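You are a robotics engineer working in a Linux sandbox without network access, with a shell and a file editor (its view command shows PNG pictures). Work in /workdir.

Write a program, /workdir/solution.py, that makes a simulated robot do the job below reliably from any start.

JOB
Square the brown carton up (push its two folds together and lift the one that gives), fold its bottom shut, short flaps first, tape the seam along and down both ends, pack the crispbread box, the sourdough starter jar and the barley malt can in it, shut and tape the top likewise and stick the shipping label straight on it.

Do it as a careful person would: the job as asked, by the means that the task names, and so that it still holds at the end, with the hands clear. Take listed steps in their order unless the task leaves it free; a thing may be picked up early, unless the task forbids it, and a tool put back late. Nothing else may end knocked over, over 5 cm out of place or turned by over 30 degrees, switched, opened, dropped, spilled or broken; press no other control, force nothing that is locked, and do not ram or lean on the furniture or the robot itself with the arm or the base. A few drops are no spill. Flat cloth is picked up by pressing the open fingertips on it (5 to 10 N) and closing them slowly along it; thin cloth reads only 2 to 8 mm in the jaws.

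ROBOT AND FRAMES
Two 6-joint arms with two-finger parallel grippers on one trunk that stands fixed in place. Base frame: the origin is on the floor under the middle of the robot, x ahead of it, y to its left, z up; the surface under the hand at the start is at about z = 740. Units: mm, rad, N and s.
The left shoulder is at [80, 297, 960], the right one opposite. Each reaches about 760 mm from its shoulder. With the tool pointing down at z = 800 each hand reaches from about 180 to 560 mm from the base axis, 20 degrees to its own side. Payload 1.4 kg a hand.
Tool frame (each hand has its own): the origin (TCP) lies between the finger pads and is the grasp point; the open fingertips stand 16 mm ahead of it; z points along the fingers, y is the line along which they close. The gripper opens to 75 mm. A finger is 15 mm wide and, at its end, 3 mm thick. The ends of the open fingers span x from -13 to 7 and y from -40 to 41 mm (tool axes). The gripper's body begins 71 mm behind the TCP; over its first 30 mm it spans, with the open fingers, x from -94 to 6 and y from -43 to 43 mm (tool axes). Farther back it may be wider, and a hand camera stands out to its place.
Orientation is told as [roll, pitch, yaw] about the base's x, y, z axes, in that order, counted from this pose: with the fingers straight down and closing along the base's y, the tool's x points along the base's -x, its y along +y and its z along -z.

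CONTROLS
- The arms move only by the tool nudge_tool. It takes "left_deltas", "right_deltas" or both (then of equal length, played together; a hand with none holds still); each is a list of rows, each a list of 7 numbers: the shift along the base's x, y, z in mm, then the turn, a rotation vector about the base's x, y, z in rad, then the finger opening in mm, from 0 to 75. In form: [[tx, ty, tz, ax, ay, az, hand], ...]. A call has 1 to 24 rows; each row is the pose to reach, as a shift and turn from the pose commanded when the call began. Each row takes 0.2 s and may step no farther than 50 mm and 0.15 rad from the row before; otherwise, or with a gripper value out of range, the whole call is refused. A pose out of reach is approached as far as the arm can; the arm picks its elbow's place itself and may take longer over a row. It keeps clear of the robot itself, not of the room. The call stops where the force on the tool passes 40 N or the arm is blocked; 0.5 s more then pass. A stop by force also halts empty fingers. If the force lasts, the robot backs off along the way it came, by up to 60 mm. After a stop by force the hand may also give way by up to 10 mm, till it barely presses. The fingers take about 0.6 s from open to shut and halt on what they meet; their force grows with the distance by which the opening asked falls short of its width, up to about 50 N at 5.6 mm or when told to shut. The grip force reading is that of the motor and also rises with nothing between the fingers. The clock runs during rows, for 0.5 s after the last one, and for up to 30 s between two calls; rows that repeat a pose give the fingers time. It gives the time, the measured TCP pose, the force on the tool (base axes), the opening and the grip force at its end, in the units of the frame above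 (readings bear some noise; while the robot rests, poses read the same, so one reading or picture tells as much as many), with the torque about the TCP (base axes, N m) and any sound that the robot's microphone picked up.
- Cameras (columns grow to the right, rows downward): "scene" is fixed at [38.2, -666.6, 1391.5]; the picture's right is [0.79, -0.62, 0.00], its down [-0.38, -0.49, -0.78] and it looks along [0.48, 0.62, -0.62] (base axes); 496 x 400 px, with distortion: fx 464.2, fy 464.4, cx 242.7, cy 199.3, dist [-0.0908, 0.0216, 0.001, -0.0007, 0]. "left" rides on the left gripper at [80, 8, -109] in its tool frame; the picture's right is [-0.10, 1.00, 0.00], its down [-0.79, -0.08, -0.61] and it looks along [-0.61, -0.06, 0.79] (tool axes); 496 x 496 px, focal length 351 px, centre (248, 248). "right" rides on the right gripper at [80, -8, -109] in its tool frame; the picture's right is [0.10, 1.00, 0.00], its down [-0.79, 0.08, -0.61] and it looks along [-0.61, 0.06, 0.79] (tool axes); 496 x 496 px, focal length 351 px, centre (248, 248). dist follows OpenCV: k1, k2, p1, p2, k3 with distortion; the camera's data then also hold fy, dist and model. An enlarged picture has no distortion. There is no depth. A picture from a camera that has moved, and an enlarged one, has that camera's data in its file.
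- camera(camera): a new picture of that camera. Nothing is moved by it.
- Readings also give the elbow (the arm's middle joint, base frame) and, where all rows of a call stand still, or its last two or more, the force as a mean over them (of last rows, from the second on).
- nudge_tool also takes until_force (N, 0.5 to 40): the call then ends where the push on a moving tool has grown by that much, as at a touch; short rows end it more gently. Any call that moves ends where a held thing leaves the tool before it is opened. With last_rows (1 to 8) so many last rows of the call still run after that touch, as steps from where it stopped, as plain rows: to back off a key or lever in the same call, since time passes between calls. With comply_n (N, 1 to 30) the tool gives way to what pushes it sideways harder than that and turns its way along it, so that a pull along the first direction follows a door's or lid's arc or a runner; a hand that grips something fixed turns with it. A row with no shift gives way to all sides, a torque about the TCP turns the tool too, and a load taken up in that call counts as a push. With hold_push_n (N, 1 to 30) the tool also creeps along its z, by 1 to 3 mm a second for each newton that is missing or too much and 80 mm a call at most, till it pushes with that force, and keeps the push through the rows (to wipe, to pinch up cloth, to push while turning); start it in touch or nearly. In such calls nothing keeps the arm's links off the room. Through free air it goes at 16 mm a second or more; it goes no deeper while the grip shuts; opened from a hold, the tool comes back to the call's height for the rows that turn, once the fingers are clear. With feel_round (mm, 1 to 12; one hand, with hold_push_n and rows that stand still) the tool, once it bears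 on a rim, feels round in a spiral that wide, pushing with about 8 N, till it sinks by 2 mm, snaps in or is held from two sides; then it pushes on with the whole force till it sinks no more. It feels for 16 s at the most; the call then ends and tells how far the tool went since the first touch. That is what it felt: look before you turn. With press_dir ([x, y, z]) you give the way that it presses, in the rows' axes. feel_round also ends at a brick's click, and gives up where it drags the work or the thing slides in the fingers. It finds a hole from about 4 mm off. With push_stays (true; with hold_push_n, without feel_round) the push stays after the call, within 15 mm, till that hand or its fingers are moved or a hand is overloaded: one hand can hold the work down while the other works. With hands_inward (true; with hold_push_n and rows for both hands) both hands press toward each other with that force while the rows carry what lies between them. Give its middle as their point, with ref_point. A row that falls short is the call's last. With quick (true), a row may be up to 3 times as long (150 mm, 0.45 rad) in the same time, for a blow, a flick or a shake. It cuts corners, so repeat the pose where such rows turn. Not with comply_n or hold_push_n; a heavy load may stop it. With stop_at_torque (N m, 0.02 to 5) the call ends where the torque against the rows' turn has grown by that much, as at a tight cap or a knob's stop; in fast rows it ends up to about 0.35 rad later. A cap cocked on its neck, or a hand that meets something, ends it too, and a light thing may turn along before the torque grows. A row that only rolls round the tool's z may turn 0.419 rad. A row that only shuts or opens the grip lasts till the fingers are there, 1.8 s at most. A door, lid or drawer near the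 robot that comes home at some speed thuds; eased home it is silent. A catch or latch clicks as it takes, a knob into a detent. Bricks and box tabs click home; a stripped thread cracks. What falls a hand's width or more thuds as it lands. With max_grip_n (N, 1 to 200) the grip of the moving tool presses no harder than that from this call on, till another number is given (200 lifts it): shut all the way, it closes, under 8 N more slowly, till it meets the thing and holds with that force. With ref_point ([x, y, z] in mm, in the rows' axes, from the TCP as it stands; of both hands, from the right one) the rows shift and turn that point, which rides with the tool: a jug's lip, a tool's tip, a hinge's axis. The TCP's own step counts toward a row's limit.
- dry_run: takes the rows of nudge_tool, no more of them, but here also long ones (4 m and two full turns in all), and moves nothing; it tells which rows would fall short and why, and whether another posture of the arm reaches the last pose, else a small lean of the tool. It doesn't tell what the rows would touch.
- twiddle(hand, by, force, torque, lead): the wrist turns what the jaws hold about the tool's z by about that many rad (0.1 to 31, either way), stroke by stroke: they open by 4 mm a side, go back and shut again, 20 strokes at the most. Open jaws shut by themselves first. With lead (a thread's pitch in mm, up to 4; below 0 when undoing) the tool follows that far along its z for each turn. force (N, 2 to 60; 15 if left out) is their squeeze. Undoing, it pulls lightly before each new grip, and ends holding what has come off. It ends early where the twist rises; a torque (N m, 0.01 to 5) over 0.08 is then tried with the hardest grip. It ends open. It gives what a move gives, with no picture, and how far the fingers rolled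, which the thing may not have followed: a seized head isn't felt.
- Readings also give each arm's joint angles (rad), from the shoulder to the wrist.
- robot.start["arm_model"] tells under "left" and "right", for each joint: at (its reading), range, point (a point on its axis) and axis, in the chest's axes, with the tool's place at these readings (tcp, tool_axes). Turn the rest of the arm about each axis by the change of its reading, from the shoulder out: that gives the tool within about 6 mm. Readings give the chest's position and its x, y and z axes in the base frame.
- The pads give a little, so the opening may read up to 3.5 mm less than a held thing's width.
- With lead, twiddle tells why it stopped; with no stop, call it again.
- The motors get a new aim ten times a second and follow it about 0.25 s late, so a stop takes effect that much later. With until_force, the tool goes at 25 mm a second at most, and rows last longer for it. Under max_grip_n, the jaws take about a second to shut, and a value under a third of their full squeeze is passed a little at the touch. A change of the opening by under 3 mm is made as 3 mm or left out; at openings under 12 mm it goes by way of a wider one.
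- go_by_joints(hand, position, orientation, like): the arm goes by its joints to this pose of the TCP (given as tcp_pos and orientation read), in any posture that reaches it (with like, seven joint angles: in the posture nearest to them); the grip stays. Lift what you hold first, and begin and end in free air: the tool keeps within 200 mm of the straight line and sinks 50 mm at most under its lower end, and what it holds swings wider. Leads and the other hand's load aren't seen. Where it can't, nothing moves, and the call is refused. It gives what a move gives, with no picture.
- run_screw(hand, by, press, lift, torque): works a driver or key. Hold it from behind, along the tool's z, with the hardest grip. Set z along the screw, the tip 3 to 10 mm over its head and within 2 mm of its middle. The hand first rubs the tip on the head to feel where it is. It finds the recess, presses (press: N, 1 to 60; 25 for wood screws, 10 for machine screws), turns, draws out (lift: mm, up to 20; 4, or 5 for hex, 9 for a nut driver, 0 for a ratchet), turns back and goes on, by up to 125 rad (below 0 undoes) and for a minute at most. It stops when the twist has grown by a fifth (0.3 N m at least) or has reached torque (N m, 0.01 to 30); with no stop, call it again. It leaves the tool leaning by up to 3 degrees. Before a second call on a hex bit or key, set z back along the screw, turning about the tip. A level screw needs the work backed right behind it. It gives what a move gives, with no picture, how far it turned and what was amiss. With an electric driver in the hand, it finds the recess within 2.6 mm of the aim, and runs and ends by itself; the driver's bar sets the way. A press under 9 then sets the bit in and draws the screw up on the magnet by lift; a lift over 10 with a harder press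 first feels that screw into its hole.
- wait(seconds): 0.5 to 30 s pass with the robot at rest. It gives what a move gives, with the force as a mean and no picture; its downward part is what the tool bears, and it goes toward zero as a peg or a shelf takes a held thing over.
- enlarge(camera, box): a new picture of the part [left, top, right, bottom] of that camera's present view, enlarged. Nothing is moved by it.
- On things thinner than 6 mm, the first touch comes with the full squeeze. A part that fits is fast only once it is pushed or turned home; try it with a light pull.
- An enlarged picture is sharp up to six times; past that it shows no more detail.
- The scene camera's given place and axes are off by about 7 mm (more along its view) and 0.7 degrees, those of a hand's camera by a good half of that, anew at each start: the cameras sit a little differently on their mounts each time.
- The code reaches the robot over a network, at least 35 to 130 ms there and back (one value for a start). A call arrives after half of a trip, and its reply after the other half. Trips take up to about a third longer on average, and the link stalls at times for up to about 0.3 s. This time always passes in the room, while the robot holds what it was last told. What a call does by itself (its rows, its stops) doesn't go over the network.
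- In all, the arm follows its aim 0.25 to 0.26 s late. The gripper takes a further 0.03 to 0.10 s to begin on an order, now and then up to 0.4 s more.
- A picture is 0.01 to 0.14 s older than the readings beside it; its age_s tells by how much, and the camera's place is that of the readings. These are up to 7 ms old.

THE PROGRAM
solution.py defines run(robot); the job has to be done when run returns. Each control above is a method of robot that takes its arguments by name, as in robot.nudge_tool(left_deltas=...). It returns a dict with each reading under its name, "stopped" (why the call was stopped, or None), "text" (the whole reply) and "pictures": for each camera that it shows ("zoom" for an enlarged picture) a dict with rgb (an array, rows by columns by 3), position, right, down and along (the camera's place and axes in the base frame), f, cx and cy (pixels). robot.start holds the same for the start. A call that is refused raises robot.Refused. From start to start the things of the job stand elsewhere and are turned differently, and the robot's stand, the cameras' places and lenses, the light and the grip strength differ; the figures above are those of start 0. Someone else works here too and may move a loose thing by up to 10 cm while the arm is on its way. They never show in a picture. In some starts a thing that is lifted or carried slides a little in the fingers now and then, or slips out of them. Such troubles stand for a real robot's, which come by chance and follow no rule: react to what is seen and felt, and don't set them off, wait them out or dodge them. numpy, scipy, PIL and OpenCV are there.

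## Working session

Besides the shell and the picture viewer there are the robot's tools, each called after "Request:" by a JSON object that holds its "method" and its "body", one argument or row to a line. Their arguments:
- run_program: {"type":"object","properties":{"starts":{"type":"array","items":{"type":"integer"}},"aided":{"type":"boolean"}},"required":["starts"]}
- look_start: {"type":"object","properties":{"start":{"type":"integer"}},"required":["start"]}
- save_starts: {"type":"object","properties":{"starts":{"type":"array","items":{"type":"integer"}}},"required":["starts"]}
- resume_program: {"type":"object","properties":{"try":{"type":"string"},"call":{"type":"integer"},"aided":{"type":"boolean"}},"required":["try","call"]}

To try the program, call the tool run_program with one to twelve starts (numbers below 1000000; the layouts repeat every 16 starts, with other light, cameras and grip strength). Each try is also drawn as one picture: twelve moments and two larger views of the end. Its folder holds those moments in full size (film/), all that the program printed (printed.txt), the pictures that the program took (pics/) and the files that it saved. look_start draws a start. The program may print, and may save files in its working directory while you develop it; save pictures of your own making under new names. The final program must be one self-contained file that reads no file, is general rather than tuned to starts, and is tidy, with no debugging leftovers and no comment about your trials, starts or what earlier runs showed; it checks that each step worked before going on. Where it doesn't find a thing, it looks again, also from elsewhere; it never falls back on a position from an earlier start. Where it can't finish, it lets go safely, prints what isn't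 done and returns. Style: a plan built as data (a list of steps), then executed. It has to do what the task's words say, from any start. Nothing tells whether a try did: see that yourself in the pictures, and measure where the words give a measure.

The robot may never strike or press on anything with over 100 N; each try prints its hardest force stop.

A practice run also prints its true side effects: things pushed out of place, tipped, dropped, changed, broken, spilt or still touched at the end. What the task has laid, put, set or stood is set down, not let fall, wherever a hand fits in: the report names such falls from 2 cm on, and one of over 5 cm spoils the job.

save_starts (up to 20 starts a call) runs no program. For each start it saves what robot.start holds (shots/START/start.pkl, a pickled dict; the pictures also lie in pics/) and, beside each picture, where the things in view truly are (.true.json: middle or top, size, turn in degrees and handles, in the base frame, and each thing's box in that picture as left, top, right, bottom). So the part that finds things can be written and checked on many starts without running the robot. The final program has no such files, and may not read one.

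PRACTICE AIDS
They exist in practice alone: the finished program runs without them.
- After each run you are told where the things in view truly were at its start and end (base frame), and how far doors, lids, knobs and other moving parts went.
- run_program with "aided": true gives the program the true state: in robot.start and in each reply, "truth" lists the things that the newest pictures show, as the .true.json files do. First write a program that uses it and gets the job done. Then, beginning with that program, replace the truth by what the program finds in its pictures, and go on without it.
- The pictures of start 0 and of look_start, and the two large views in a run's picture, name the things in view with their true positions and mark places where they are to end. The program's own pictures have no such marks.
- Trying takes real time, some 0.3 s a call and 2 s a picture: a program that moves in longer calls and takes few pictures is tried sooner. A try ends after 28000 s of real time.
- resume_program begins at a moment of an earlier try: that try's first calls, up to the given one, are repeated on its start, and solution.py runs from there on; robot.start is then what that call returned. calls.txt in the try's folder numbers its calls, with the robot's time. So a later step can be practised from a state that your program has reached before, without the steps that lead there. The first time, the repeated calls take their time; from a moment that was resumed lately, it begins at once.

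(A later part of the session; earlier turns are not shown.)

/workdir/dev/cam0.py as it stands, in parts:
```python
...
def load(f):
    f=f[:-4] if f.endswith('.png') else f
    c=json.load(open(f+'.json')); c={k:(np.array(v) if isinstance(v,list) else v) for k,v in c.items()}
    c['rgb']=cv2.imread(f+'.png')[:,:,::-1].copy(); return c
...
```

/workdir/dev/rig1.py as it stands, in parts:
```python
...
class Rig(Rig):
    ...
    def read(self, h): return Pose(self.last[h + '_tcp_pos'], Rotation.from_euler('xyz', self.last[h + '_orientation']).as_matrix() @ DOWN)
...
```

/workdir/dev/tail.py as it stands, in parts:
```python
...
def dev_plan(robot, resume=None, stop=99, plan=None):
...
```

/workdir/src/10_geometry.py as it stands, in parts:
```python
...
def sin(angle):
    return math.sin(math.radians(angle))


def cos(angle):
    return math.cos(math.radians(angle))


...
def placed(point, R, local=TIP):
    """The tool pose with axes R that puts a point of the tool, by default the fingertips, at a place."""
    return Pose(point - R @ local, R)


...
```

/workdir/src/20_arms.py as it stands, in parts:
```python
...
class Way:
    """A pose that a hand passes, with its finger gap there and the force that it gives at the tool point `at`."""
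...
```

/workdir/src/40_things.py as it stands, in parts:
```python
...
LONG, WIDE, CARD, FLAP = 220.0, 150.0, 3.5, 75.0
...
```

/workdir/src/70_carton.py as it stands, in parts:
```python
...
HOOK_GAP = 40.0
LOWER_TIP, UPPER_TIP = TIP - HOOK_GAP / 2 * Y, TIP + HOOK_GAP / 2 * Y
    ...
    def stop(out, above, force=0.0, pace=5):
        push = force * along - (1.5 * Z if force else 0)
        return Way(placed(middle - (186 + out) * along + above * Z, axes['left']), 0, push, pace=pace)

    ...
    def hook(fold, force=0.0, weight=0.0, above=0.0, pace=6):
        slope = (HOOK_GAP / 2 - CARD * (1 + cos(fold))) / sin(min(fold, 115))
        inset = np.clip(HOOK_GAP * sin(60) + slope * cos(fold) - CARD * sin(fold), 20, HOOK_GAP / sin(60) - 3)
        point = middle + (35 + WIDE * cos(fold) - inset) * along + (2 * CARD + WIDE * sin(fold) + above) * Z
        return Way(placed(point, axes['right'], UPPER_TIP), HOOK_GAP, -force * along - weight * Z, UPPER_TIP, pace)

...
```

```bash
cd /workdir; cat src/70_carton.py src/80_tape.py src/90_plan.py dev/tail.py dev/exp.py dev/chk.py dev/dev.py dev/build
```

```text
# ---------------------------------------------------------------- squaring the carton up

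def leaning(hand, point, yaw, side, lean=8):
    """Tool axes that lean forward as far as it takes to reach a point with the fingertips."""
    while lean < 45 and joints_for(hand, placed(point, down(yaw, lean, side)))[1] < 0.25:
        lean += 4
    return down(yaw, lean, side)


def lies_ready(carton, site):
    return abs(wrap(carton.pose.yaw + 90)) < 7 and norm((carton.pose.p - site)[:2]) < 18


def flat_shift(carton, site):
    """Stages in which two fingertips take the flat carton by opposite edges toward the site, and its track."""
    askew = wrap(carton.pose.yaw + 90)
    if abs(askew) <= 45:
        across, angle = -185 * X, -askew
    else:
        across = max((125.6 * Y, -125.6 * Y, 185 * X, -185 * X), key=lambda v: (carton.pose.R @ unit(v))[1])
        slant = wrap(bearing(carton.pose.R @ across) - 90)
        angle = float(np.clip(math.copysign(36, askew) - askew, -54 - slant, 54 - slant))
    toward_robot = np.cross(Z, unit(across)) * np.clip(carton.pose.p[0] - 440, 0, 38)
    there = Pose(level(site, carton.pose.p[2]), carton.pose.R)
    poses = [carton.pose, carton.pose.toward(there, 0.5), there] + [there.turned(Z, angle * k / 4) for k in range(1, 5)]

    def stage(pose, out, height, force, pace):
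        ways = {}
        for hand, s in SIDE.items():
            inward = -s * pose.R @ unit(across)
            point = level(pose(s * across + toward_robot) - (2.5 + out) * inward, TABLE + 2 + height)
            R = leaning(hand, point, 0.6 * wrap(bearing(pose.R @ across) - 90), -12 * s)
            ways[hand] = Way(placed(point, R), 0, force * inward, pace=pace)
        return ways

    return [stage(poses[0], 14, 50, 0, 30), stage(poses[0], 14, 12, 0, 15), stage(poses[0], 12, 0, 0, 5),
            *[stage(pose, 0, 0, 5, 5 if pose is poses[0] else 9) for pose in poses],
            stage(poses[-1], 10, 2, 0, 5), stage(poses[-1], 16, 60, 0, 15)], [carton.moved(pose) for pose in poses]


def approach(bench, plan):
    """Brings the hands to the first stage of a plan made for the carton, and makes sure that it is still there."""
    for _ in range(4):
        carton = bench.carton
        stages = plan(carton)
        bench.go(stages[0])
        if bench.look(carton, list(stages[0])).pose.gap_to(carton.pose)[0] < 10:
            return plan(bench.carton)
    raise Trouble('the carton does not stay put')


def lay_ready(bench):
    """Slides the flat carton to the site, with a fold toward each hand."""
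    for _ in range(6):
        if lies_ready(bench.inspect(), bench.flat_site):
            return
        stages = approach(bench, lambda carton: flat_shift(carton, bench.flat_site)[0])
        bench.arms.run(*stages[:2])
        bench.arms.settle(*HANDS)
        bench.arms.run(*stages[2:])
        bench.put(flat_shift(bench.carton, bench.flat_site)[1][-1])
    raise Trouble('the flat carton does not come round')


HOOK_GAP = 40.0
LOWER_TIP, UPPER_TIP = TIP - HOOK_GAP / 2 * Y, TIP + HOOK_GAP / 2 * Y


def squaring(carton, height=9.5):
    """Stages: the left fingertips stop one fold, the right ones push the other at that height, lift it and bend it over."""
    along, middle = heading(carton.pose.yaw), level(carton.pose.p, TABLE)
    axes = {'left': down(carton.pose.yaw + 90, 8, -30), 'right': down(carton.pose.yaw + 90, 8, 30)}

    def stop(out, above, force=0.0, pace=5):
        push = force * along - (1.5 * Z if force else 0)
        return Way(placed(middle - (186 + out) * along + above * Z, axes['left']), 0, push, pace=pace)

    def prise(out, above, force=0.0, pace=4, rest=0):
        point = middle + (185 + out) * along + (height + above) * Z
        return Way(placed(point, axes['right'], LOWER_TIP), HOOK_GAP, -force * along, LOWER_TIP, pace, rest)

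    def hook(fold, force=0.0, weight=0.0, above=0.0, pace=6):
        slope = (HOOK_GAP / 2 - CARD * (1 + cos(fold))) / sin(min(fold, 115))
        inset = np.clip(HOOK_GAP * sin(60) + slope * cos(fold) - CARD * sin(fold), 20, HOOK_GAP / sin(60) - 3)
        point = middle + (35 + WIDE * cos(fold) - inset) * along + (2 * CARD + WIDE * sin(fold) + above) * Z
        return Way(placed(point, axes['right'], UPPER_TIP), HOOK_GAP, -force * along - weight * Z, UPPER_TIP, pace)

    stages = [{'left': stop(10, 50), 'right': prise(16, 40)}, {'left': stop(8, 14, pace=15), 'right': prise(14, 10, pace=15)},
              {'left': stop(7, 7), 'right': prise(10, 0, rest=1)}, {'left': stop(2, 2), 'right': prise(3, 0)},
              {'left': stop(0, 2, 6), 'right': prise(0, 0, 6, rest=2)},
              {'left': stop(0, 2, 22), 'right': prise(0, 0, 22, rest=1)},
              {'left': stop(0, 2, 22), 'right': prise(-4, 25, 22, 3)},
              {'left': stop(0, 2, 18), 'right': prise(-11, 48, 18, 4, rest=1)}]
    stages += [{'left': stop(0, 2, force), 'right': hook(fold, force, weight)}
               for fold, force, weight in ((35, 10, 1), (48, 6, 2), (60, 4, 3), (75, 3, 4), (88, 3, 5))]
    stages += [{'left': stop(25, 25, pace=10)}, {'left': stop(25, 150, pace=30)}]
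    stages += [{'right': hook(fold, 1, 4, pace=7)} for fold in (100, 112, 124, 136)]
    stages += [{'right': hook(fold, above=above, pace=8)} for fold, above in ((125, 4), (110, 5), (95, 5), (85, 8), (80, 50))]
    return stages


def square_up(bench):
    arms, height = bench.arms, 9.5

    def span():
        return norm(arms.tip('left') - arms.pose('right')(LOWER_TIP))

    for _ in range(5):
        stages = approach(bench, lambda carton: squaring(carton, height))
        flat = bench.carton
        arms.run(*stages[1:3])
        arms.settle('right')
        arms.run(*stages[3:5])
        if span() < 362:
            height -= 2
        else:
            arms.run(stages[5])
            pushed = span()
            arms.run(*stages[6:8])
            if span() < pushed - 2:
                break
            height += 1.5
        arms.run(*stages[4:2:-1], stages[1])
    else:
        raise Trouble('the carton does not open')
    arms.run(*stages[8:])
    tube = bench.inspect(flat.posed(flat.pose.shifted(-WIDE / 2 * flat.pose.R[:, 0]), 90).doubting(fold=15))
    if abs(tube.fold - 90) > 10:
        raise Trouble('the carton is not square')


# ---------------------------------------------------------------- turning it between two fingertips

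def leftward(carton, axis):
    """The carton's axis, with the sign that points to the robot's left."""
    return axis * np.sign((carton.pose.R @ axis)[1])


def carrying(carton, axis, track):
    """Stages in which closed fingertips press the two walls across `axis` and carry the carton between them.

    A station of the track holds the point between the tips, the bearing of the line through them, the tools' yaw
    and lean, the squeeze, the push downward and the pace.
    """
    half = (LONG if axis[0] else WIDE) / 2 + CARD

    def stage(station, out=0.0, above=0.0, pace=None):
        point, across, yaw, lean, squeeze, weight, own_pace = station
        return {hand: Way(placed(point + s * (half + out) * heading(across) + above * Z, down(yaw, lean, -35 * s)), 0,
                          (out == 0) * (-s * squeeze * heading(across) - weight * Z), pace=pace or own_pace)
                for hand, s in SIDE.items()}

    return [stage(track[0], 32, 15, 30), stage(track[0], 12, 0, 12), stage(track[0], pace=4),
            *map(stage, track[1:]), stage(track[-1], 8, 0, 4), stage(track[-1], 35, 5, 12)]


def tumbling(carton, axis, angle, offset, goal, final):
    """Stages that tip the carton over by that angle, away from the robot, and the carton after them.

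    It hangs from a point `offset` along its own y and lands at the goal, the line between the tips on the bearing `final`.
    """
    across = bearing(carton.pose.R @ leftward(carton, axis))
    start, ahead = carton.pose(offset * Y), heading(final - 90)
    landed = carton.pose.turned(heading(across), angle).turned(Z, final - across)
    landed = carton.posed(Pose(goal, landed.R))
    end = landed.pose(offset * Y)
    pivot = level(end - ((WIDE if axis[0] else LONG) / 2 + CARD) * ahead, TABLE)
    high = TABLE + norm(end - pivot) + 20

    def arc(tilt, above):
        return pivot + turn(heading(final), -tilt) @ (end - pivot) + above * Z

    rise = [(start + 50 * Z, 30), (level(start, high), 8)] if angle == 90 else [(level(start, high), 42)]
    track = [(start, across, across - 90, 42, 5, 0, 4)]
    track += [(point, across, across - 90, lean, 5, 0, 12) for point, lean in rise]
    track += [(level(arc(25, 0), high), final, final - 90, -12, squeeze, 0, 12) for squeeze in (5, 3.5)]
    track += [(arc(tilt, above), final, final - 90, -12, 4.5, weight, 6)
              for tilt, above, weight in ((25, 6, 0), (16, 4, 0), (8, 2, 0), (0, 0, 1.5))]
    return carrying(carton, axis, track), landed


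def tumble(bench, axis, angle, offset, final):
    """Tips the carton over in the air and sets it down at the site."""
    stages = approach(bench, lambda carton: tumbling(carton, axis, angle, offset, bench.site, final)[0])
    bench.arms.run(*stages[1:])
    bench.inspect(tumbling(bench.carton, axis, angle, offset, bench.site, final)[1].doubting(fold=5))


def swivelling(carton, axis, goal, final):
    """Stages that lift the standing carton, turn it till the line between the tips has the bearing `final`, and set it down."""
    across = bearing(carton.pose.R @ leftward(carton, axis))
    start = carton.pose.p + 15 * Z
    end = level(goal, start[2])
    track = [(start + share * (end - start) + lift * Z, angle, 0.6 * (angle - 90), 14, 5, weight, 8)
             for share, lift, weight in ((0, 0, 0), (0, 12, 0), (0.5, 12, 0), (1, 12, 0), (1, -1, 1))
             for angle in [across + share * (final - across)]]
    return carrying(carton, axis, track), carton.moved(Pose(level(goal, carton.pose.p[2]), turn(Z, final - across) @ carton.pose.R))


def swivel(bench, axis, final, shift=0 * X):
    stages = approach(bench, lambda carton: swivelling(carton, axis, bench.site + shift, final)[0])
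    bench.arms.run(*stages[1:])
    bench.inspect(swivelling(bench.carton, axis, bench.site + shift, final)[1].doubting(fold=5))


# ---------------------------------------------------------------- the tape gun

GUN_GRIP = {'right': Pose((-100, HANDLE_Y, 2), tool_axes(vec(sin(35), 0, -cos(35)), -X)),
            'left': Pose((-45, HANDLE_Y, 0), tool_axes(vec(sin(10), 0, cos(10)), X))}


# ---------------------------------------------------------------- the plan

PLAN = [
    ('find the things', survey, {}),
    ('clear a place for the carton', clear_place, {}),
    ('lay the carton ready', lay_ready, {}),
    ('square the carton up', square_up, {}),
    ('stand it bottom up', tumble, dict(axis=X, angle=90, offset=-38, final=90)),
]


# ================================================================ DEV ONLY
import pickle, sys, time, glob, os, traceback
np.set_printoptions(precision=1, suppress=True, linewidth=170)
sys.modules.setdefault(__name__, sys.modules.get(__name__) or type(sys)(__name__))
class Dev:
    n = 0; truth = {}; seen = set(); log = []; t0 = time.time(); arms = None
def f1(v): return '[' + ' '.join('%.1f' % x for x in np.ravel(v)) + ']'
def note(r):
    Dev.seen = set()
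    for t in r.get('truth') or []:
        k = t['name'].replace('brown carton ', ''); Dev.truth[k] = t; Dev.seen.add(k)
_call = Arms.call
def call(self, control, **kw):
    Dev.arms = self
    r = _call(self, control, **kw); Dev.n += 1; note(r)
    for l in r['text'].split('\n'):
        if control not in ('camera', 'enlarge') and l.strip() and not l.startswith(('clock', 'left_', 'right_', 'chest', 'right joints allow', 'left joints allow', 'truth', 'stops so')): print(f'  [{Dev.n}] >>', l[:170])
    return r
Arms.call = call
_rows = Arms.rows_for
def rows_for(self, steps):
    for h in HANDS:
        rooms = [joints_for(h, s[h].pose) for s in steps if h in s]
        if rooms and min(r for _, r in rooms) < 0.0: q, r = min(rooms, key=lambda a: a[1]); print(f'  !! {h} room {r:.2f} q', ' '.join('%.2f' % x for x in q))
    return _rows(self, steps)
Arms.rows_for = rows_for
class Pick(pickle.Pickler):
    def reducer_override(self, o):
        return NotImplemented
    def persistent_id(self, o):
        if isinstance(o, type) and o.__name__ in globals() and globals()[o.__name__] is o and o.__module__ == __name__: return o.__name__
        if Dev.arms is not None and o is Dev.arms.robot: return 'ROBOT'
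class Unpick(pickle.Unpickler):
    def persistent_load(self, k): return Dev.robot if k == 'ROBOT' else globals()[k]
def dump(o, path):
    with open(path, 'wb') as f: Pick(f).dump(o)
def undump(path):
    return Unpick(open(path, 'rb')).load()
def view_state(self):
    d = dict(self.__dict__); d['maps'] = {}; d['rgb'] = np.round(self.rgb - 4).clip(0, 255).astype(np.uint8); return d
def view_set(self, d):
    self.__dict__.update(d); self.rgb = self.rgb.astype(np.float32) + 4
View.__getstate__ = view_state; View.__setstate__ = view_set
def show(tag='', hands=HANDS):
    a = Dev.arms
    for h in hands:
        m = a.pose(h); g = a.aim(h)
        print(f"[{Dev.n}] {tag} {h[0]} tip={f1(m(TIP))} e={f1(m.p - g.p)} eR={f1(np.degrees(rotvec(m.R @ g.R.T)))} F={f1(a.force(h))} gap={a.opening(h)}")
def true_carton():
    t = Dev.truth; k = [k for k in ('back wall', 'left wall', 'right wall') if k in Dev.seen]
    if not k: return None
    ey = -unit(t[k[0]]['axis']); ex = None
    for f, sg in (('back bottom flap', 1), ('front bottom flap', -1), ('back top flap', -1), ('front top flap', 1)):
        if f in Dev.seen: ex = sg * unit(t[f]['axis'])
    if ex is None: return None
    ex = unit(ex - ey * (ex @ ey)); R = np.column_stack([ex, ey, np.cross(ex, ey)])
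    a = t[k[0]]['now'] if k[0] != 'back wall' else 180 - t[k[0]]['now']
    off = {'back wall': vec(75 * cos(a), 0, 75 * sin(a) + 1.75), 'left wall': vec(-110 - 1.75 * sin(a), 0, 1.75 * cos(a)), 'right wall': vec(110 + 1.75 * sin(a), 0, -1.75 * cos(a))}[k[0]]
    return Pose(vec(*t[k[0]]['centre']) - R @ off, R), a
def box(tag=''):
    t = Dev.truth; T = true_carton()
    s = ' '.join(f"{''.join(w[0] for w in k.split())}={t[k]['now']:.0f}{'' if k in Dev.seen else '?'}" for k in sorted(t) if 'now' in t[k] and 'flap' in k and abs(t[k]['now']) > 3)
    print(f"[{Dev.n}] {tag} true", (f"{f1(T[0].p)} ex{(T[0].R[:,0]*100).round().astype(int)} ey{(T[0].R[:,1]*100).round().astype(int)} yaw {T[0].yaw:.1f} fold {T[1]:.0f}" if T else '-'), s)
def true_of(name):
    for k, t in Dev.truth.items():
        if name in k and 'goal' not in k and 'centre' in t: return f"{t['centre']} y{t.get('yaw')} t{t.get('tilt')}{'' if k in Dev.seen else '(old)'}"
def draw(thing, views, errors):
    out = []
    for v in views:
        im = np.ascontiguousarray((v.rgb - 4).clip(0, 255).astype(np.uint8)); e = v.eye(errors)
        for th in (thing if isinstance(thing, list) else [thing]):
            o = Outline(v, e, th.parts(), 4.0)
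            for p in o.uv:
                if 0 <= p[0] < im.shape[1] and 0 <= p[1] < im.shape[0]: cv2.circle(im, (int(p[0]), int(p[1])), 1, (0, 255, 0), -1)
        s = 496 / max(im.shape[:2]); im = cv2.resize(im, None, fx=s, fy=s); c = np.zeros((496, 496, 3), np.uint8); c[:im.shape[0], :im.shape[1]] = im[:496, :496]; out.append(c)
    return out
def sheet(ims, path='/workdir/tmp/a.png', cols=4, scale=1.0):
    cols = min(cols, len(ims)); ims = ims + [0 * ims[0]] * (-len(ims) % cols)
    W = np.vstack([np.hstack(ims[i:i + cols]) for i in range(0, len(ims), cols)])
    cv2.imwrite(path, cv2.resize(W, None, fx=scale, fy=scale, interpolation=cv2.INTER_AREA)[:, :, ::-1])
def begin(robot):
    sys.stdout = open('log.txt', 'w', buffering=1); Dev.robot = robot; Dev.t0 = time.time(); note(robot.start)
Dev.split = False; Dev.sheets = True; Dev.mock = False
def truth_line(th):
    if th.name == 'carton':
        T = true_carton(); s = f"carton {f1(th.pose.p)} yaw {th.pose.yaw:.1f} fold {th.fold:.0f} flaps {th.flaps.round().astype(int).tolist()}"
        if T: s += f" | err {f1(th.pose.p - T[0].p)} {np.degrees(th.pose.gap_to(T[0])[1]):.1f}deg fold {T[1]:.0f} " + ' '.join(f"{''.join(w[0] for w in k.split()[:2])}={t['now']:.0f}{'' if k in Dev.seen else '?'}" for k, t in sorted(Dev.truth.items()) if 'now' in t and 'flap' in k and abs(t['now']) > 3)
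        return s
    k = {'tape gun': 'red tape gun', 'label feeder': 'shipping label'}.get(th.name, th.name); t = Dev.truth.get(k)
    return f"{th.name} {f1(th.pose.p)} yaw {th.pose.yaw:.1f}" + (f" | err {f1(th.pose.p - t['centre'])} yaw {t.get('yaw')} tilt {t.get('tilt')}{'' if k in Dev.seen else ' (old)'}" if t else '')
_measure = Bench.measure
def measure(self, thing, views, *a, **k):
    r = _measure(self, thing, views, *a, **k)
    print(f'[{Dev.n}] see', (truth_line(r) + f' m={r.match:.2f} moved {r.pose.gap_to(thing.pose)[0]:.0f}') if r else f'{thing.name} NOT FOUND; expected ' + truth_line(thing))
    if Dev.sheets: sheet(draw(r or thing, views, self.arms.errors), f'see{Dev.n:03d}.jpg', scale=0.8)
    return r
Bench.measure = measure
_run = Arms.run
def run_stages(self, *stages, **k):
    contact = any(norm(w.force) > 0 for s in stages for w in s.values())
    if Dev.split and contact and len(stages) > 1:
        for s in stages: _run(self, s, **k); show('', list(s)); box()
    else:
        try: _run(self, *stages, **k)
        finally:
            if not Dev.mock and (contact or Dev.split or len(stages) < 4): show('', [h for h in HANDS if any(h in s for s in stages)])
Arms.run = run_stages
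def dev_plan(robot, resume=None, stop=99, plan=None):
    begin(robot); first = 0
    if resume:
        first = resume[1]; bench, Dev.n, Dev.truth = undump(glob.glob(f'/workdir/runs/{resume[0]}*/step{first}.pkl')[0]); Dev.arms = bench.arms
        for name in ('least_match',): pass
    else: bench = Bench(robot); Dev.arms = bench.arms
    plan = plan or PLAN
    for k in range(first, min(stop, len(plan)) + 1):
        bench.arms.reply = {a: b for a, b in bench.arms.reply.items() if a != 'pictures'}
        dump((bench, Dev.n, Dev.truth), f'step{k}.pkl')
        print(f"== step {k} after call {Dev.n} clock {bench.arms.reply['clock']} real {time.time() - Dev.t0:.0f}", plan[k][0] if k < len(plan) else 'END')
        if k == min(stop, len(plan)): break
        try: plan[k][1](bench, **plan[k][2])
        except Exception: print(traceback.format_exc()[-900:]); break
        if k == 0:
            print('edge', bench.edge, 'ends', f1(bench.ends))
            for th in bench.things.values(): print('  ', truth_line(th), 'm=%.2f' % th.match)
    return bench
def probe(bench):
    arms=bench.arms; Dev.mock=True
    c=bench.put(Carton().posed(lying(446.5,45,817,-88.3),78))
    R=down(0,8,35)
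    def at(c,fold,out=0,r=128,f=0,pace=8,rest=0):
        along=c.pose.R[:,0]; B=c.pose(c.creases()[1]); d=cos(fold)*along+sin(fold)*Z; n=sin(fold)*along-cos(fold)*Z
        return {'right':Way(placed(B+r*d+(CARD+2+out)*n,R),0,-f*n,pace=pace,rest=rest)}
    bench.go({'left':HOME['left'],**at(c,78,25)})
    for top,hold in ((110,0),(137,0),(137,8),(137,0)):
        arms.run(*[at(c,a,f=1) for a in np.linspace(80,top,6)],at(c,top,f=2,rest=1)); box('top'); show('',['right'])
        if hold: arms.call('wait',seconds=hold); box('held')
        arms.run(*[at(c,a) for a in np.linspace(top,100,4)]); box('100')
        arms.run(*[at(c,a,pace=4) for a in (95,90,85,80,74)]); box('free')
        arms.call('wait',seconds=4); box('later')
        T,a=true_carton(); c=bench.put(Carton().posed(T,a))
def split(bench, on=True): Dev.split=on
def run(robot):
    begin(robot); bench,Dev.n,Dev.truth=undump('/workdir/runs/041_start4/step3.pkl'); Dev.arms=a=bench.arms; Dev.n=68; a.reply=robot.start; note(robot.start)
    for h in HANDS: a.take_stock(h); a.gap[h]=75; a.adrift.add(h)
    probe(bench); Dev.split=True; Dev.mock=False
    tumble(bench,X,90,-38,90)
    dump((bench,Dev.n,Dev.truth),'step5.pkl'); print('step 5 after call',Dev.n)
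"""offline helpers: fake bench and stage checks"""
exec(open('/workdir/dev/dev.py').read())
class FakeRobot:
    start = pickle.load(open('/workdir/shots/4/start.pkl', 'rb'))
def fake(edge=300):
    b = Bench(FakeRobot()); b.edge = edge; b.ends = (-450, 450); b.site = vec(450, 0, TABLE); return b
def upside(psi, x=450, y=0, flaps=None):
    c = Carton().posed(Pose((x, y, 866), turn(Z, psi) @ np.column_stack([X, -Z, Y])), 90)
    if flaps is not None: c.flaps[BOTTOM] = flaps
    return c
def upright(psi, x=450, y=0, flaps=None):
    c = Carton(); c.flaps[BOTTOM] = 90
    if flaps is not None: c.flaps[TOP] = flaps
    return c.posed(Pose((x, y, 794), turn(Z, psi) @ np.column_stack([X, Z, -Y])), 90)
def parts(b, hand, way, carton=None, other=None):
    q, room = joints_for(hand, way.pose); gap = way.gap if way.gap is not None else b.arms.gap[hand]
    on = b.arms.on_tool(hand, gap); m, r = arm_balls(hand, q, on); n = len(on)
    keep = np.ones(len(r), bool); keep[[0, 1, 6, 7]] = False
    c = min(off_block(m[keep], r[keep], *k) for k in carton.blocks()) if carton else 99
    room_b = min(off_block(m, r, *k) for k in b.blocks(['carton']))
    body = min(min(off_block(m[:n], r[:n], *k) for k in BODY), off_balls(m[:n], r[:n], m[n:n + 7], r[n:n + 7]))
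    arm = 99 if other is None else off_balls(m, r, *arm_balls(OTHER[hand], joints_for(OTHER[hand], other.pose)[0], b.arms.on_tool(OTHER[hand], other.gap or 0)))
    return room, c, room_b, body, arm, q
def check(b, stages, cartons=None):
    last = {}
    for i, s in enumerate(stages):
        last.update(s); c = cartons[i] if isinstance(cartons, list) else cartons; out = []
        for h, w in s.items():
            p = parts(b, h, w, c, last.get(OTHER[h])); out.append('%s %s room %.2f box %.0f env %.0f body %.0f arm %.0f' % (h[0], w.pose(TIP).round().astype(int), *p[:5]))
        print(i, ' | '.join(out))
def scores(b, hand, poses, carton, gap=0, blocks=None):
    """vectorised: room, box, env, body for many poses"""
    qr = [joints_for(hand, p) for p in poses]; q = np.array([a for a, _ in qr]); room = np.array([r for _, r in qr])
    on = b.arms.on_tool(hand, gap); m, r = arm_balls(hand, q, on); n = len(on)
    keep = np.ones(len(r), bool); keep[[0, 6]] = False
    box = np.min([off_block(m[:, keep], r[keep], *k) for k in carton.blocks()], 0) if carton else 99 + 0 * room
    env = np.min([off_block(m, r, *k) for k in b.blocks(['carton'])], 0)
    body = np.minimum(np.min([off_block(m[:, :n], r[:n], *k) for k in BODY], 0), off_balls(m[:, :n], r[:n], m[:, n:n + 7], r[n:n + 7]))
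    return np.column_stack([room, box, env, body])
def best_axes(b, hand, stations, grid, gap=0, local=TIP, top=5, wb=3.0):
    """stations: (point, rotation applied to R0, carton)"""
    Rs = [down(*g) for g in grid]; S = None
    for point, Q, c in stations:
        s = scores(b, hand, [placed(point, Q @ R, local) for R in Rs], c, gap); S = s if S is None else np.minimum(S, s)
    val = np.min([S[:, 0] * 100, S[:, 1] * wb + 10, S[:, 2], S[:, 3] - 10], 0)
    return [(round(val[i]), tuple(grid[i]), S[i].round(2).tolist()) for i in np.argsort(-val)[:top]]
"""offline: exec(open('dev/dev.py').read()) loads the current sources + tail"""
import glob as _g
__name__='sol'
for _f in sorted(_g.glob('/workdir/src/*.py'))+['/workdir/dev/tail.py']: exec(compile(open(_f).read(),_f,'exec'))
Dev.robot=None
#!/usr/bin/env python3
"""build [final] : src/*.py (+ dev/tail.py + dev/exp.py) -> solution.py"""
import glob, sys
s=''.join(open(f).read() for f in sorted(glob.glob('/workdir/src/*.py')))
if 'final' not in sys.argv: s+=open('/workdir/dev/tail.py').read()+open('/workdir/dev/exp.py').read()
open('/workdir/solution.py','w').write(s); compile(s,'solution.py','exec'); print(s.count('\n'),'lines')
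```

View /workdir/start0/pics/000_scene.png

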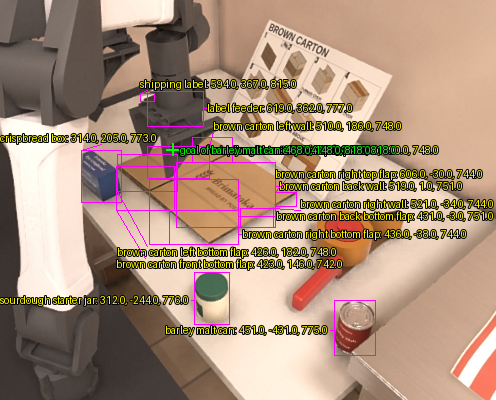

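```bash
cd /workdir; ls runs | tail -20; ls runs/047_start4*; cat dev/l dev/see; python3 - <<'E'
import json,glob
f=glob.glob('shots/4/**/*scene*.true.json',recursive=True)[0]
t=json.load(open(f))
for k in (t if isinstance(t,list) else t.get('things',t)): print(str(k)[:260])
E
```

```text
034_start4
035_start4
036_start4
037_start10
037_start12
037_start4
037_start6
038_start10
038_start4
039_start10
040_start10
040_start21
041_start10
041_start4
042_start4
043_start4
044_start4
045_start4
046_start4
047_start4
calls.txt
film
film.png
log.txt
pics
printed.txt
see103.jpg
see124.jpg
solution.py
step5.pkl
#!/bin/bash
# l [run-prefix] : print logs
cd /workdir/runs; r=${1:-$(ls | tail -1 | cut -c1-3)}; for d in ${r}*; do echo "#### $d"; cat $d/log.txt | cut -c1-${W:-210}; done
#!/usr/bin/env python3
"""see RUN n1 n2 ... : stack see sheets"""
import sys,glob,cv2,numpy as np,os
d=sorted(glob.glob('/workdir/runs/'+sys.argv[1]+'*'))[-1]; ims=[]
if os.path.exists('/workdir/tmp/a.png'): os.remove('/workdir/tmp/a.png')
for n in sys.argv[2:]:
    im=cv2.imread(f'{d}/see{int(n):03d}.jpg'); cv2.putText(im,n,(5,20),0,.7,(255,255,255),2); ims.append(im)
rows=[[]]
for im in ims:
    if sum(i.shape[1] for i in rows[-1])+im.shape[1]>1600: rows.append([])
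    rows[-1].append(im)
rows=[np.hstack(r) for r in rows]; w=max(r.shape[1] for r in rows)
cv2.imwrite('/workdir/tmp/a.png',np.vstack([np.pad(r,((0,0),(0,w-r.shape[1]),(0,0))) for r in rows]))
{'name': 'crispbread box', 'centre': [374.0, 374.0, 773.0], 'size': [110.0, 48.0, 66.0], 'yaw': -178.0, 'tilt': 0, 'foot_top_z': [740.0, 806.0]}
{'name': 'brown carton inside', 'top': [400.0, 75.0, 818.0], 'size': [208.0, 138.0], 'yaw': -90.0}
{'name': 'sourdough starter jar', 'centre': [333.0, -216.0, 776.0], 'size': [54.0, 54.0, 72.0], 'yaw': -179.0, 'tilt': 0, 'foot_top_z': [740.0, 812.0], 'box': [235, 240, 258, 272]}
{'name': 'barley malt can', 'centre': [304.0, -420.0, 775.0], 'size': [52.0, 52.0, 70.0], 'yaw': 76.0, 'tilt': 0, 'foot_top_z': [740.0, 810.0], 'box': [277, 317, 306, 350]}
{'name': 'shipping label', 'centre': [520.0, 345.0, 815.0], 'size': [76.0, 114.0, 0.0], 'yaw': -90.0, 'tilt': 0, 'foot_top_z': [814.0, 816.0], 'box': [204, 82, 212, 91]}
{'name': 'brown carton back bottom flap', 'centre': [356.0, -75.0, 751.0], 'handles': [[326.0, -111.0, 751.0]], 'moves': 'turns', 'axis': [0.0, -1.0, 0.0], 'pivot': [394.0, -75.0, 751.0], 'now': 0.0, 'shut_open': [90.0, 0.0], 'box': [190, 183, 257, 253]}
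{'name': 'brown carton front bottom flap', 'centre': [356.0, 75.0, 742.0], 'handles': [[326.0, 111.0, 742.0]], 'moves': 'turns', 'axis': [0.0, 1.0, 0.0], 'pivot': [394.0, 75.0, 742.0], 'now': 0.0, 'shut_open': [90.0, 0.0], 'box': [168, 170, 211, 214]}
{'name': 'brown carton back wall', 'centre': [445.0, -75.0, 751.0], 'moves': 'turns', 'axis': [-1.0, 0.0, 0.0], 'pivot': [445.0, -185.0, 749.0], 'now': 178.0, 'shut_open': [90.0, 0.0], 'box': [211, 165, 290, 239]}
{'name': 'brown carton left bottom flap', 'centre': [360.0, 110.0, 748.0], 'handles': [[330.0, 86.0, 749.0]], 'moves': 'turns', 'axis': [0.0, -1.0, 0.03], 'pivot': [398.0, 110.0, 748.0], 'now': 0.0, 'shut_open': [90.0, 0.0], 'box': [170, 167, 212, 194]}
{'name': 'brown carton left wall', 'centre': [445.0, 110.0, 748.0], 'moves': 'turns', 'axis': [-1.0, 0.0, 0.0], 'pivot': [445.0, 35.0, 749.0], 'now': 2.0, 'shut_open': [90.0, 0.0], 'box': [197, 140, 240, 181]}
{'name': 'brown carton back top flap', 'centre': [534.0, -75.0, 751.0], 'handles': [[564.0, -75.0, 751.0]], 'moves': 'turns', 'axis': [0.0, 1.0, 0.0], 'pivot': [496.0, -75.0, 751.0], 'now': 0.0, 'shut_open': [90.0, 0.0], 'box': [242, 154, 310, 218]}
{'name': 'brown carton left top flap', 'centre': [530.0, 110.0, 748.0], 'handles': [[560.0, 110.0, 748.0]], 'moves': 'turns', 'axis': [0.0, 1.0, -0.03], 'pivot': [492.0, 110.0, 748.0], 'now': 0.0, 'shut_open': [90.0, 0.0], 'box': [214, 126, 260, 165]}
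{'name': 'brown carton front top flap', 'centre': [534.0, 75.0, 742.0], 'handles': [[564.0, 75.0, 742.0]], 'moves': 'turns', 'axis': [0.0, -1.0, 0.0], 'pivot': [496.0, 75.0, 742.0], 'now': 0.0, 'shut_open': [90.0, 0.0], 'box': [233, 126, 260, 165]}
{'name': 'label feeder', 'centre': [546.0, 345.0, 777.0], 'size': [120.0, 118.0, 75.0], 'yaw': -90.0, 'tilt': 0, 'foot_top_z': [740.0, 815.0], 'box': [196, 69, 224, 117]}
{'name': 'bakery door lever', 'centre': [139.0, 586.0, 1021.0], 'handles': [[108.0, 508.0, 1022.0]], 'moves': 'turns', 'axis': [0.0, -1.0, 0.0], 'pivot': [178.0, 566.0, 1020.0], 'now': -0.0, 'shut_open': [0.0, 40.0], 'box': [29, 33, 46, 54]}
```

```bash
cd /workdir; W=170 dev/l 045 | tail -42 | cut -c1-170; W=150 dev/l 044 | sed -n 20,75p
```

```text
#### 045_start4
== step 3 after call 50 clock 72.8 real 0 square the carton up
[56] see carton [444.3 -1.7 746.1] yaw -90.2 fold 2 flaps [[0, 0, 0, 0], [0, 0, 0, 0]] | err [-0.7 -1.7 -0.5] 0.2deg fold 2  m=0.88 moved 0
[57]  l tip=[443.6 190.8 747.9] e=[-1.2 -0.4 0.8] eR=[-0.4 0.4 0.3] F=[1.0 1.1 3.2] gap=0.0
[57]  r tip=[442.4 -179.5 760.8] e=[0.0 -0.1 1.3] eR=[0.4 -0.0 -0.3] F=[0.6 -0.9 2.5] gap=39.9
[58]  l tip=[442.2 182.9 742.7] e=[-2.5 -1.3 0.7] eR=[-0.3 0.6 0.2] F=[1.4 8.2 6.2] gap=0.0
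[58]  r tip=[440.9 -169.3 760.0] e=[-1.5 0.2 0.6] eR=[0.0 0.2 -0.0] F=[1.2 -7.1 3.9] gap=40.5
[59]  l tip=[442.9 181.4 741.7] e=[-2.0 -2.9 -0.3] eR=[0.1 0.4 0.1] F=[0.8 21.7 5.4] gap=0.0
[59]  r tip=[439.4 -168.4 759.2] e=[-2.8 1.1 -0.1] eR=[-0.3 0.3 0.5] F=[-1.9 -21.1 4.1] gap=41.7
[60]  l tip=[442.3 181.6 741.8] e=[-2.5 -2.7 -0.1] eR=[-0.1 0.5 0.2] F=[0.7 18.8 4.5] gap=0.0
[60]  r tip=[447.4 -147.0 833.9] e=[4.7 10.7 26.0] eR=[2.9 -1.5 0.1] F=[-1.9 -17.0 5.0] gap=40.8
[64]  l tip=[446.6 212.6 895.6] e=[1.3 3.4 5.5] eR=[-0.0 -1.8 -0.8] F=[0.1 0.6 -2.2] gap=0.0
[64]  r tip=[445.7 -44.3 934.8] e=[0.1 1.7 -0.1] eR=[0.2 -0.3 0.1] F=[0.5 1.0 -3.2] gap=39.9
[68] see carton [446.0 43.1 816.8] yaw -88.6 fold 78 flaps [[0, 0, 0, 0], [0, 0, 0, 0]] | err [-0.5 -2.0 -0.2] 0.3deg fold 78  m=0.91 moved 30
Traceback (most recent call last):
  File "solution.py", line 1670, in dev_plan
    try: plan[k][1](bench, **plan[k][2])
         ~~~~~~~~~~^^^^^^^^^^^^^^^^^^^^^
  File "solution.py", line 1457, in square_up
    raise Trouble('the carton is not square')
<run_path>.Trouble: the carton is not square

[62]  r tip=[446.3 -146.9 831.1] e=[3.9 10.8 23.0] eR=[3.4 -1.3 0.5] F=[-1.6 -17.7 3.2] gap=40.8
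[62]  true [448.7 12.5 782.0] ex[   2 -100    0] ey[100   2   0] yaw -88.9 fold 31 
[63]  l tip=[440.6 184.6 742.2] e=[-3.9 0.5 0.3] eR=[-0.3 1.1 0.6] F=[1.8 12.0 7.3] gap=0.0
[63]  r tip=[447.3 -141.8 835.7] e=[2.1 -7.8 12.5] eR=[-0.6 -0.9 -0.6] F=[-3.2 -13.9 3.0] gap=40.8
[63]  true [448.7 13.9 784.4] ex[   2 -100    0] ey[100   2   0] yaw -88.9 fold 33 
[64]  l tip=[440.7 184.9 742.3] e=[-3.8 0.8 0.3] eR=[-0.4 1.3 0.8] F=[2.5 8.4 6.5] gap=0.0
[64]  r tip=[447.8 -129.8 850.9] e=[2.5 -17.7 2.6] eR=[-3.1 -0.7 -1.0] F=[-1.5 -10.9 2.7] gap=40.5
[64]  true [448.9 20.1 792.6] ex[   2 -100    0] ey[100   2   0] yaw -88.9 fold 40 
[65]  l tip=[440.7 185.3 742.4] e=[-3.8 1.1 0.5] eR=[-0.4 1.4 1.0] F=[0.5 5.3 5.9] gap=0.0
[65]  r tip=[447.9 -112.0 868.6] e=[2.4 -21.9 2.0] eR=[-3.9 -0.6 -1.6] F=[0.1 -9.7 4.2] gap=40.5
[65]  true [448.0 28.0 801.6] ex[   2 -100    0] ey[100   2   0] yaw -88.9 fold 50 
[66]  l tip=[440.8 185.2 742.5] e=[-3.7 1.1 0.5] eR=[-0.4 1.4 1.0] F=[1.4 5.5 7.0] gap=0.0
[66]  r tip=[447.4 -75.8 891.9] e=[1.8 -17.4 10.3] eR=[-3.0 -0.6 -1.5] F=[-6.3 -8.7 9.7] gap=40.2
[66]  true [448.4 46.8 813.4] ex[   2 -100   -1] ey[100   2   0] yaw -88.9 fold 67 
[67]  l tip=[440.8 185.2 742.5] e=[-3.7 1.1 0.5] eR=[-0.4 1.4 1.2] F=[1.0 4.8 8.1] gap=0.0
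[67]  r tip=[446.7 -29.1 905.1] e=[1.1 -1.3 18.0] eR=[-0.4 -0.8 -0.7] F=[-4.6 -4.6 10.5] gap=39.6
[67]  true [447.9 71.0 819.4] ex[   2 -100   -1] ey[100   2   0] yaw -88.9 fold 87 
[68]  l tip=[447.9 208.1 767.4] e=[3.0 -0.9 2.3] eR=[-0.7 -0.5 -0.3] F=[-0.6 -1.0 -3.2] gap=0.0
[68]  true [447.9 72.3 818.3] ex[   2 -100    0] ey[100   2   0] yaw -88.9 fold 88 
[69]  l tip=[449.8 208.3 895.5] e=[4.6 -0.6 5.2] eR=[-0.6 -2.1 -0.4] F=[-0.4 -0.7 -1.9] gap=0.0
[69]  true [447.9 73.0 818.3] ex[   2 -100    0] ey[100   2   0] yaw -88.9 fold 88 
[70]  r tip=[446.4 5.5 903.8] e=[0.8 5.1 18.7] eR=[1.7 -0.9 -0.1] F=[-7.0 -5.0 8.7] gap=39.6
[70]  true [447.3 88.9 817.4] ex[   2 -100    0] ey[100   2   0] yaw -88.9 fold 100 
[71]  r tip=[447.0 25.6 898.9] e=[1.3 -1.0 22.4] eR=[1.9 -0.4 -0.4] F=[-5.7 -6.8 9.2] gap=39.6
[71]  true [447.5 98.3 814.8] ex[   2 -100    0] ey[100   2   0] yaw -88.9 fold 108 
[72]  r tip=[447.8 67.3 876.0] e=[2.0 16.4 13.9] eR=[3.5 -1.6 0.9] F=[-5.3 -1.1 4.1] gap=39.6
[72]  true [446.9 120.2 802.8] ex[   2 -100    0] ey[100   2   0] yaw -88.9 fold 128 
[73]  r tip=[454.0 76.4 863.2] e=[7.9 2.2 21.4] eR=[2.4 -1.7 -0.4] F=[-6.6 -8.2 8.7] gap=39.9
[73]  true [448.6 119.0 796.2] ex[   3 -100    0] ey[100   3   0] yaw -88.3 fold 135 
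[74]  r tip=[446.8 58.1 873.0] e=[1.1 5.7 8.7] eR=[1.8 -0.8 0.3] F=[5.9 4.6 1.1] gap=39.9
[74]  true [447.9 106.0 801.6] ex[   4 -100    0] ey[100   4   0] yaw -87.7 fold 130 
[75]  r tip=[447.8 31.5 890.1] e=[2.1 5.0 8.6] eR=[1.3 -1.0 0.3] F=[6.3 4.7 1.4] gap=39.9
[75]  true [448.4 92.5 809.7] ex[   4 -100    0] ey[100   4   0] yaw -87.7 fold 117 
[76]  r tip=[448.2 5.5 900.2] e=[2.5 5.1 10.1] eR=[1.4 -1.3 0.1] F=[5.8 4.4 1.5] gap=39.9
[76]  true [448.9 80.3 815.5] ex[   4 -100    0] ey[100   4   0] yaw -87.7 fold 107 
[77]  r tip=[445.7 -16.9 905.8] e=[0.4 1.5 -1.2] eR=[0.0 -0.0 0.0] F=[4.0 3.0 -1.0] gap=39.9
[77]  true [449.4 69.0 817.9] ex[   4 -100    0] ey[100   4   0] yaw -87.7 fold 98 
[78]  r tip=[444.8 -40.3 934.4] e=[-0.5 1.4 -1.2] eR=[-0.3 0.1 -0.0] F=[-0.7 0.6 -3.2] gap=39.9
[78]  true [449.5 47.5 818.1] ex[   4 -100    0] ey[100   4   0] yaw -87.7 fold 81 
[79]  l tip=[386.3 146.4 982.8] e=[-0.0 2.6 0.6] eR=[0.3 -0.4 0.1] F=[3.9 -1.3 2.1] gap=75.0
[79]  r tip=[393.1 -33.2 964.8] e=[0.4 0.2 0.9] eR=[0.3 -0.1 -0.0] F=[5.7 2.9 2.0] gap=75.0
[82] see carton [449.2 45.2 817.6] yaw -88.2 fold 81 flaps [[0, 0, 0, 0], [0, 0, 0, 0]] | err [-0.4 -1.4 -0.6] 0.4deg fold 81  m=0.91 moved 28
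== step 4 after call 82 clock 120.6 real 82 stand it bottom up
[83]  l tip=[407.0 186.2 830.3] e=[-2.5 -1.3 -2.1] eR=[-0.2 0.8 0.1] F=[0.5 1.3 2.2] gap=0.0
[83]  r tip=[415.6 -99.5 830.3] e=[-3.1 -0.2 -2.2] eR=[0.0 0.5 -0.1] F=[-0.1 -0.4 2.8] gap=0.0
[86] see carton [451.4 48.0 817.6] yaw -88.9 fold 81 flaps [[0, 0, 0, 0], [0, 0, 0, 0]] | err [0.6 -1.8 -0.6] 0.0deg fold 81  m=0.94 moved 4
[87]  l tip=[414.7 187.9 833.0] e=[1.1 -2.8 0.3] eR=[-0.2 -0.2 -0.0] F=[-3.8 -1.4 0.8] gap=0.0
[87]  r tip=[414.9 -97.3 829.4] e=[-4.2 -1.2 -3.1] eR=[0.1 0.7 0.3] F=[-1.0 -1.5 2.4] gap=0.0
[87]  true [450.8 49.7 818.2] ex[   2 -100    0] ey[100   2   0] yaw -88.9 fold 81 
[88]  l tip=[411.7 172.9 815.1] e=[-2.0 0.0 -2.2] eR=[0.2 1.1 0.1] F=[0.9 1.1 3.3] gap=0.0
[88]  r tip=[418.8 -78.8 816.4] e=[0.0 -0.6 -1.1] eR=[0.1 0.5 0.1] F=[-2.5 -2.9 1.8] gap=0.0
[88]  true [450.8 49.7 818.2] ex[   2 -100    0] ey[100   2   0] yaw -88.9 fold 81 
[89]  l tip=[414.0 162.3 817.1] e=[-0.1 1.5 -0.4] eR=[0.0 0.5 0.3] F=[-2.0 7.2 3.6] gap=0.0
[89]  r tip=[422.3 -67.9 820.2] e=[3.5 -1.5 2.5] eR=[0.1 -0.5 -0.6] F=[-2.1 -8.0 2.6] gap=0.0
[89]  true [454.7 50.5 818.1] ex[   3 -100    0] ey[100   3   0] yaw -88.3 fold 81 
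[90]  l tip=[391.8 152.9 849.9] e=[2.0 1.3 -0.5] eR=[0.2 -1.0 0.3] F=[-0.6 6.0 -3.1] gap=0.0
```

```bash
cd /workdir; W=150 dev/l 047 | tail -52 | grep -v " r tip"
```

```text
[103] see carton [387.8 175.7 818.4] yaw -115.7 fold 92 flaps [[0, 0, 0, 0], [0, 0, 0, 0]] | err [0.2 -1.5 0.1] 0.2deg fold 92  m=0.73 moved 1
  [104] >> right hand out of reach, approached as far as the arm can: row 1 (row 1: the arm would meet the robot's body; short by 18.0 mm and 0.14 rad
  [105] >> right hand out of reach, approached as far as the arm can: row 1 (row 1: the arm would meet the robot's body; short by 25.0 mm and 0.14 rad
  [106] >> right hand out of reach, approached as far as the arm can: row 1 (row 1: the arm would meet the robot's body; short by 32.0 mm and 0.14 rad
[106]  l tip=[405.8 302.9 818.4] e=[-2.3 -2.3 -0.1] eR=[-0.5 0.6 0.1] F=[3.3 4.0 -1.2] gap=0.0
[106]  true [387.6 177.2 818.3] ex[-43 -90   0] ey[ 90 -43   0] yaw -115.5 fold 92 
  [107] >> right hand out of reach, approached as far as the arm can: row 1 (row 1: the arm would meet the robot's body; short by 35.0 mm and 0.122 ra
  [108] >> right hand out of reach, approached as far as the arm can: row 1 (row 1: the arm would meet the robot's body; short by 22.0 mm and 0.07 rad
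  [109] >> right hand out of reach, approached as far as the arm can: row 1 (row 1: the arm would meet the robot's body; short by 28.0 mm and 0.087 ra
[109]  l tip=[393.5 284.2 821.0] e=[-9.1 -9.8 2.2] eR=[-3.1 2.9 0.2] F=[3.5 4.3 -2.1] gap=0.0
[109]  true [379.4 161.7 817.4] ex[-42 -91   0] ey[ 91 -42   0] yaw -114.8 fold 80 
[110]  l tip=[408.5 297.1 866.9] e=[5.3 2.6 -1.5] eR=[0.5 -1.3 0.1] F=[1.8 4.9 -3.7] gap=0.0
[110]  true [384.5 180.2 849.9] ex[-48 -88  -2] ey[ 85 -46 -25] yaw -118.7 fold 96 
  !! left room -0.09 q -0.19 0.67 1.15 1.63 1.02 -0.77
[111]  l tip=[432.1 294.7 931.3] e=[27.6 0.2 -10.3] eR=[-0.0 -7.0 0.4] F=[-6.8 1.7 -2.6] gap=0.0
[111]  true [374.2 192.2 890.9] ex[-58 -81   3] ey[ 43 -34 -84] yaw -125.4 fold 98 
  !! left room -0.07 q -0.17 0.65 1.17 1.61 1.01 -0.72
[112]  l tip=[373.2 114.3 941.1] e=[-0.3 0.9 -0.4] eR=[-0.1 -0.3 -0.5] F=[6.5 4.2 0.8] gap=0.0
[112]  true [367.6 1.8 888.4] ex[  -7 -100   -5] ey[ 28   3 -96] yaw -94.0 fold 100 
[113]  l tip=[374.1 113.6 941.3] e=[0.5 0.1 -0.2] eR=[-0.2 -0.0 0.2] F=[7.2 3.6 1.0] gap=0.0
[113]  true [367.8 0.3 888.8] ex[  -8 -100   -4] ey[ 29   2 -96] yaw -94.5 fold 100 
[114]  l tip=[371.5 114.2 928.7] e=[-1.9 0.7 1.3] eR=[0.0 0.8 0.2] F=[0.7 6.3 1.6] gap=0.0
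[114]  true [364.7 0.9 880.9] ex[  -6 -100   -2] ey[ 25   0 -97] yaw -93.4 fold 96 
[115]  l tip=[403.1 114.2 921.2] e=[1.2 0.7 -1.8] eR=[-0.3 -0.4 -0.2] F=[-7.5 4.1 -2.2] gap=0.0
[115]  true [390.0 2.2 875.1] ex[  -9 -100    0] ey[ 13  -1 -99] yaw -95.1 fold 98 
[116]  l tip=[427.7 113.5 913.3] e=[1.1 0.1 -1.7] eR=[-0.4 -0.6 -0.3] F=[-7.9 4.5 -2.9] gap=0.0
[116]  true [407.4 2.7 868.0] ex[-10 -99  -1] ey[   0    1 -100] yaw -95.8 fold 99 
  [117] >> right hand out of reach, approached as far as the arm can: row 5 (row 5: joint 4 at its end (1 is at the shoulder); short by 7.0 mm and 0.0
[117]  l tip=[447.9 111.2 904.8] e=[-2.0 -2.3 1.1] eR=[-0.4 0.1 -0.3] F=[-9.2 2.2 -0.5] gap=0.0
[117]  true [418.3 1.7 866.0] ex[-17 -99   0] ey[   0    0 -100] yaw -99.7 fold 101 
  [118] >> right hand out of reach, approached as far as the arm can: row 2 (row 2: joint 4 at its end (1 is at the shoulder); short by 15.0 mm and 0.
[118]  l tip=[449.9 120.4 903.1] e=[-0.1 -1.1 -0.5] eR=[-0.2 -0.1 -0.1] F=[4.6 -0.7 -0.6] gap=0.0
[118]  true [418.3 3.2 866.0] ex[-16 -99   0] ey[   0    0 -100] yaw -99.2 fold 98 
[119]  l tip=[451.2 148.2 907.5] e=[1.1 -0.3 -1.1] eR=[0.1 -0.4 0.1] F=[0.7 -0.7 -2.9] gap=0.0
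[119]  true [418.3 3.2 866.0] ex[-16 -99   0] ey[   0    0 -100] yaw -99.2 fold 98 
[121]  l tip=[386.9 102.8 1012.0] e=[0.3 2.8 1.0] eR=[0.3 -0.2 0.1] F=[4.9 -1.5 3.6] gap=75.0
[124] see carton [418.0 0.9 865.6] yaw -99.1 fold 99 flaps [[0, 0, 0, 0], [0, 0, 0, 0]] | err [-0.3 -2.3 -0.4] 0.1deg fold 98  m=0.75 moved 32
step 5 after call 124
```

```bash
cd /workdir; python3 - <<'E'
p='src/70_carton.py'; s=open(p).read()
a=s.index("    def hook(fold, force=0.0"); b=s.index("    stages = [{'left': stop(10, 50)")
s=s[:a]+'''    def bend(fold, push=0.0, seat=0.0, above=0.0, pace=6, rest=0):
        wall = cos(fold) * along + sin(fold) * Z
        point = middle + 38 * along + WIDE * wall + (CARD + 2 + above) * Z
        return Way(placed(point, axes['right'], LOWER_TIP), HOOK_GAP, -push * along - seat * wall, LOWER_TIP, pace, rest)

'''+s[b:]
a=s.index("    stages += [{'left': stop(0, 2, force), 'right': hook"); b=s.index("    return stages\n\n\ndef square_up")
s=s[:a]+'''    stages += [{'left': stop(0, 2, push + seat * cos(fold)), 'right': bend(fold, push, seat)}
               for fold, push, seat in ((35, 6, 7), (48, 5, 6), (60, 4.5, 6), (75, 4, 6), (90, 4, 6), (102, 4, 7))]
    stages += [{'left': stop(25, 20, pace=10)}, {'left': stop(70, 90, pace=30)}, {'left': stop(90, 170, pace=30)}]
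    stages += [{'right': bend(fold, 5.5, 7, rest=3 * (fold > 135))} for fold in (114, 126, 137)]
    stages += [{'right': bend(fold, 0.5, 3, pace=5)} for fold in (125, 112, 100, 88)]
    stages += [{'right': bend(87, above=above, pace=pace)} for above, pace in ((10, 4), (50, 20))]
'''+s[b:]
s=s.replace("final - 90, -12, squeeze","final - 90, -6, squeeze").replace("final - 90, -12, 4.5","final - 90, -6, 4.5")
open(p,'w').write(s)
E
cat > dev/exp.py <<'E'
def run(robot):
    dev_plan(robot, resume=('041_start4',3))
E
dev/build
```

```text
1682 lines
```

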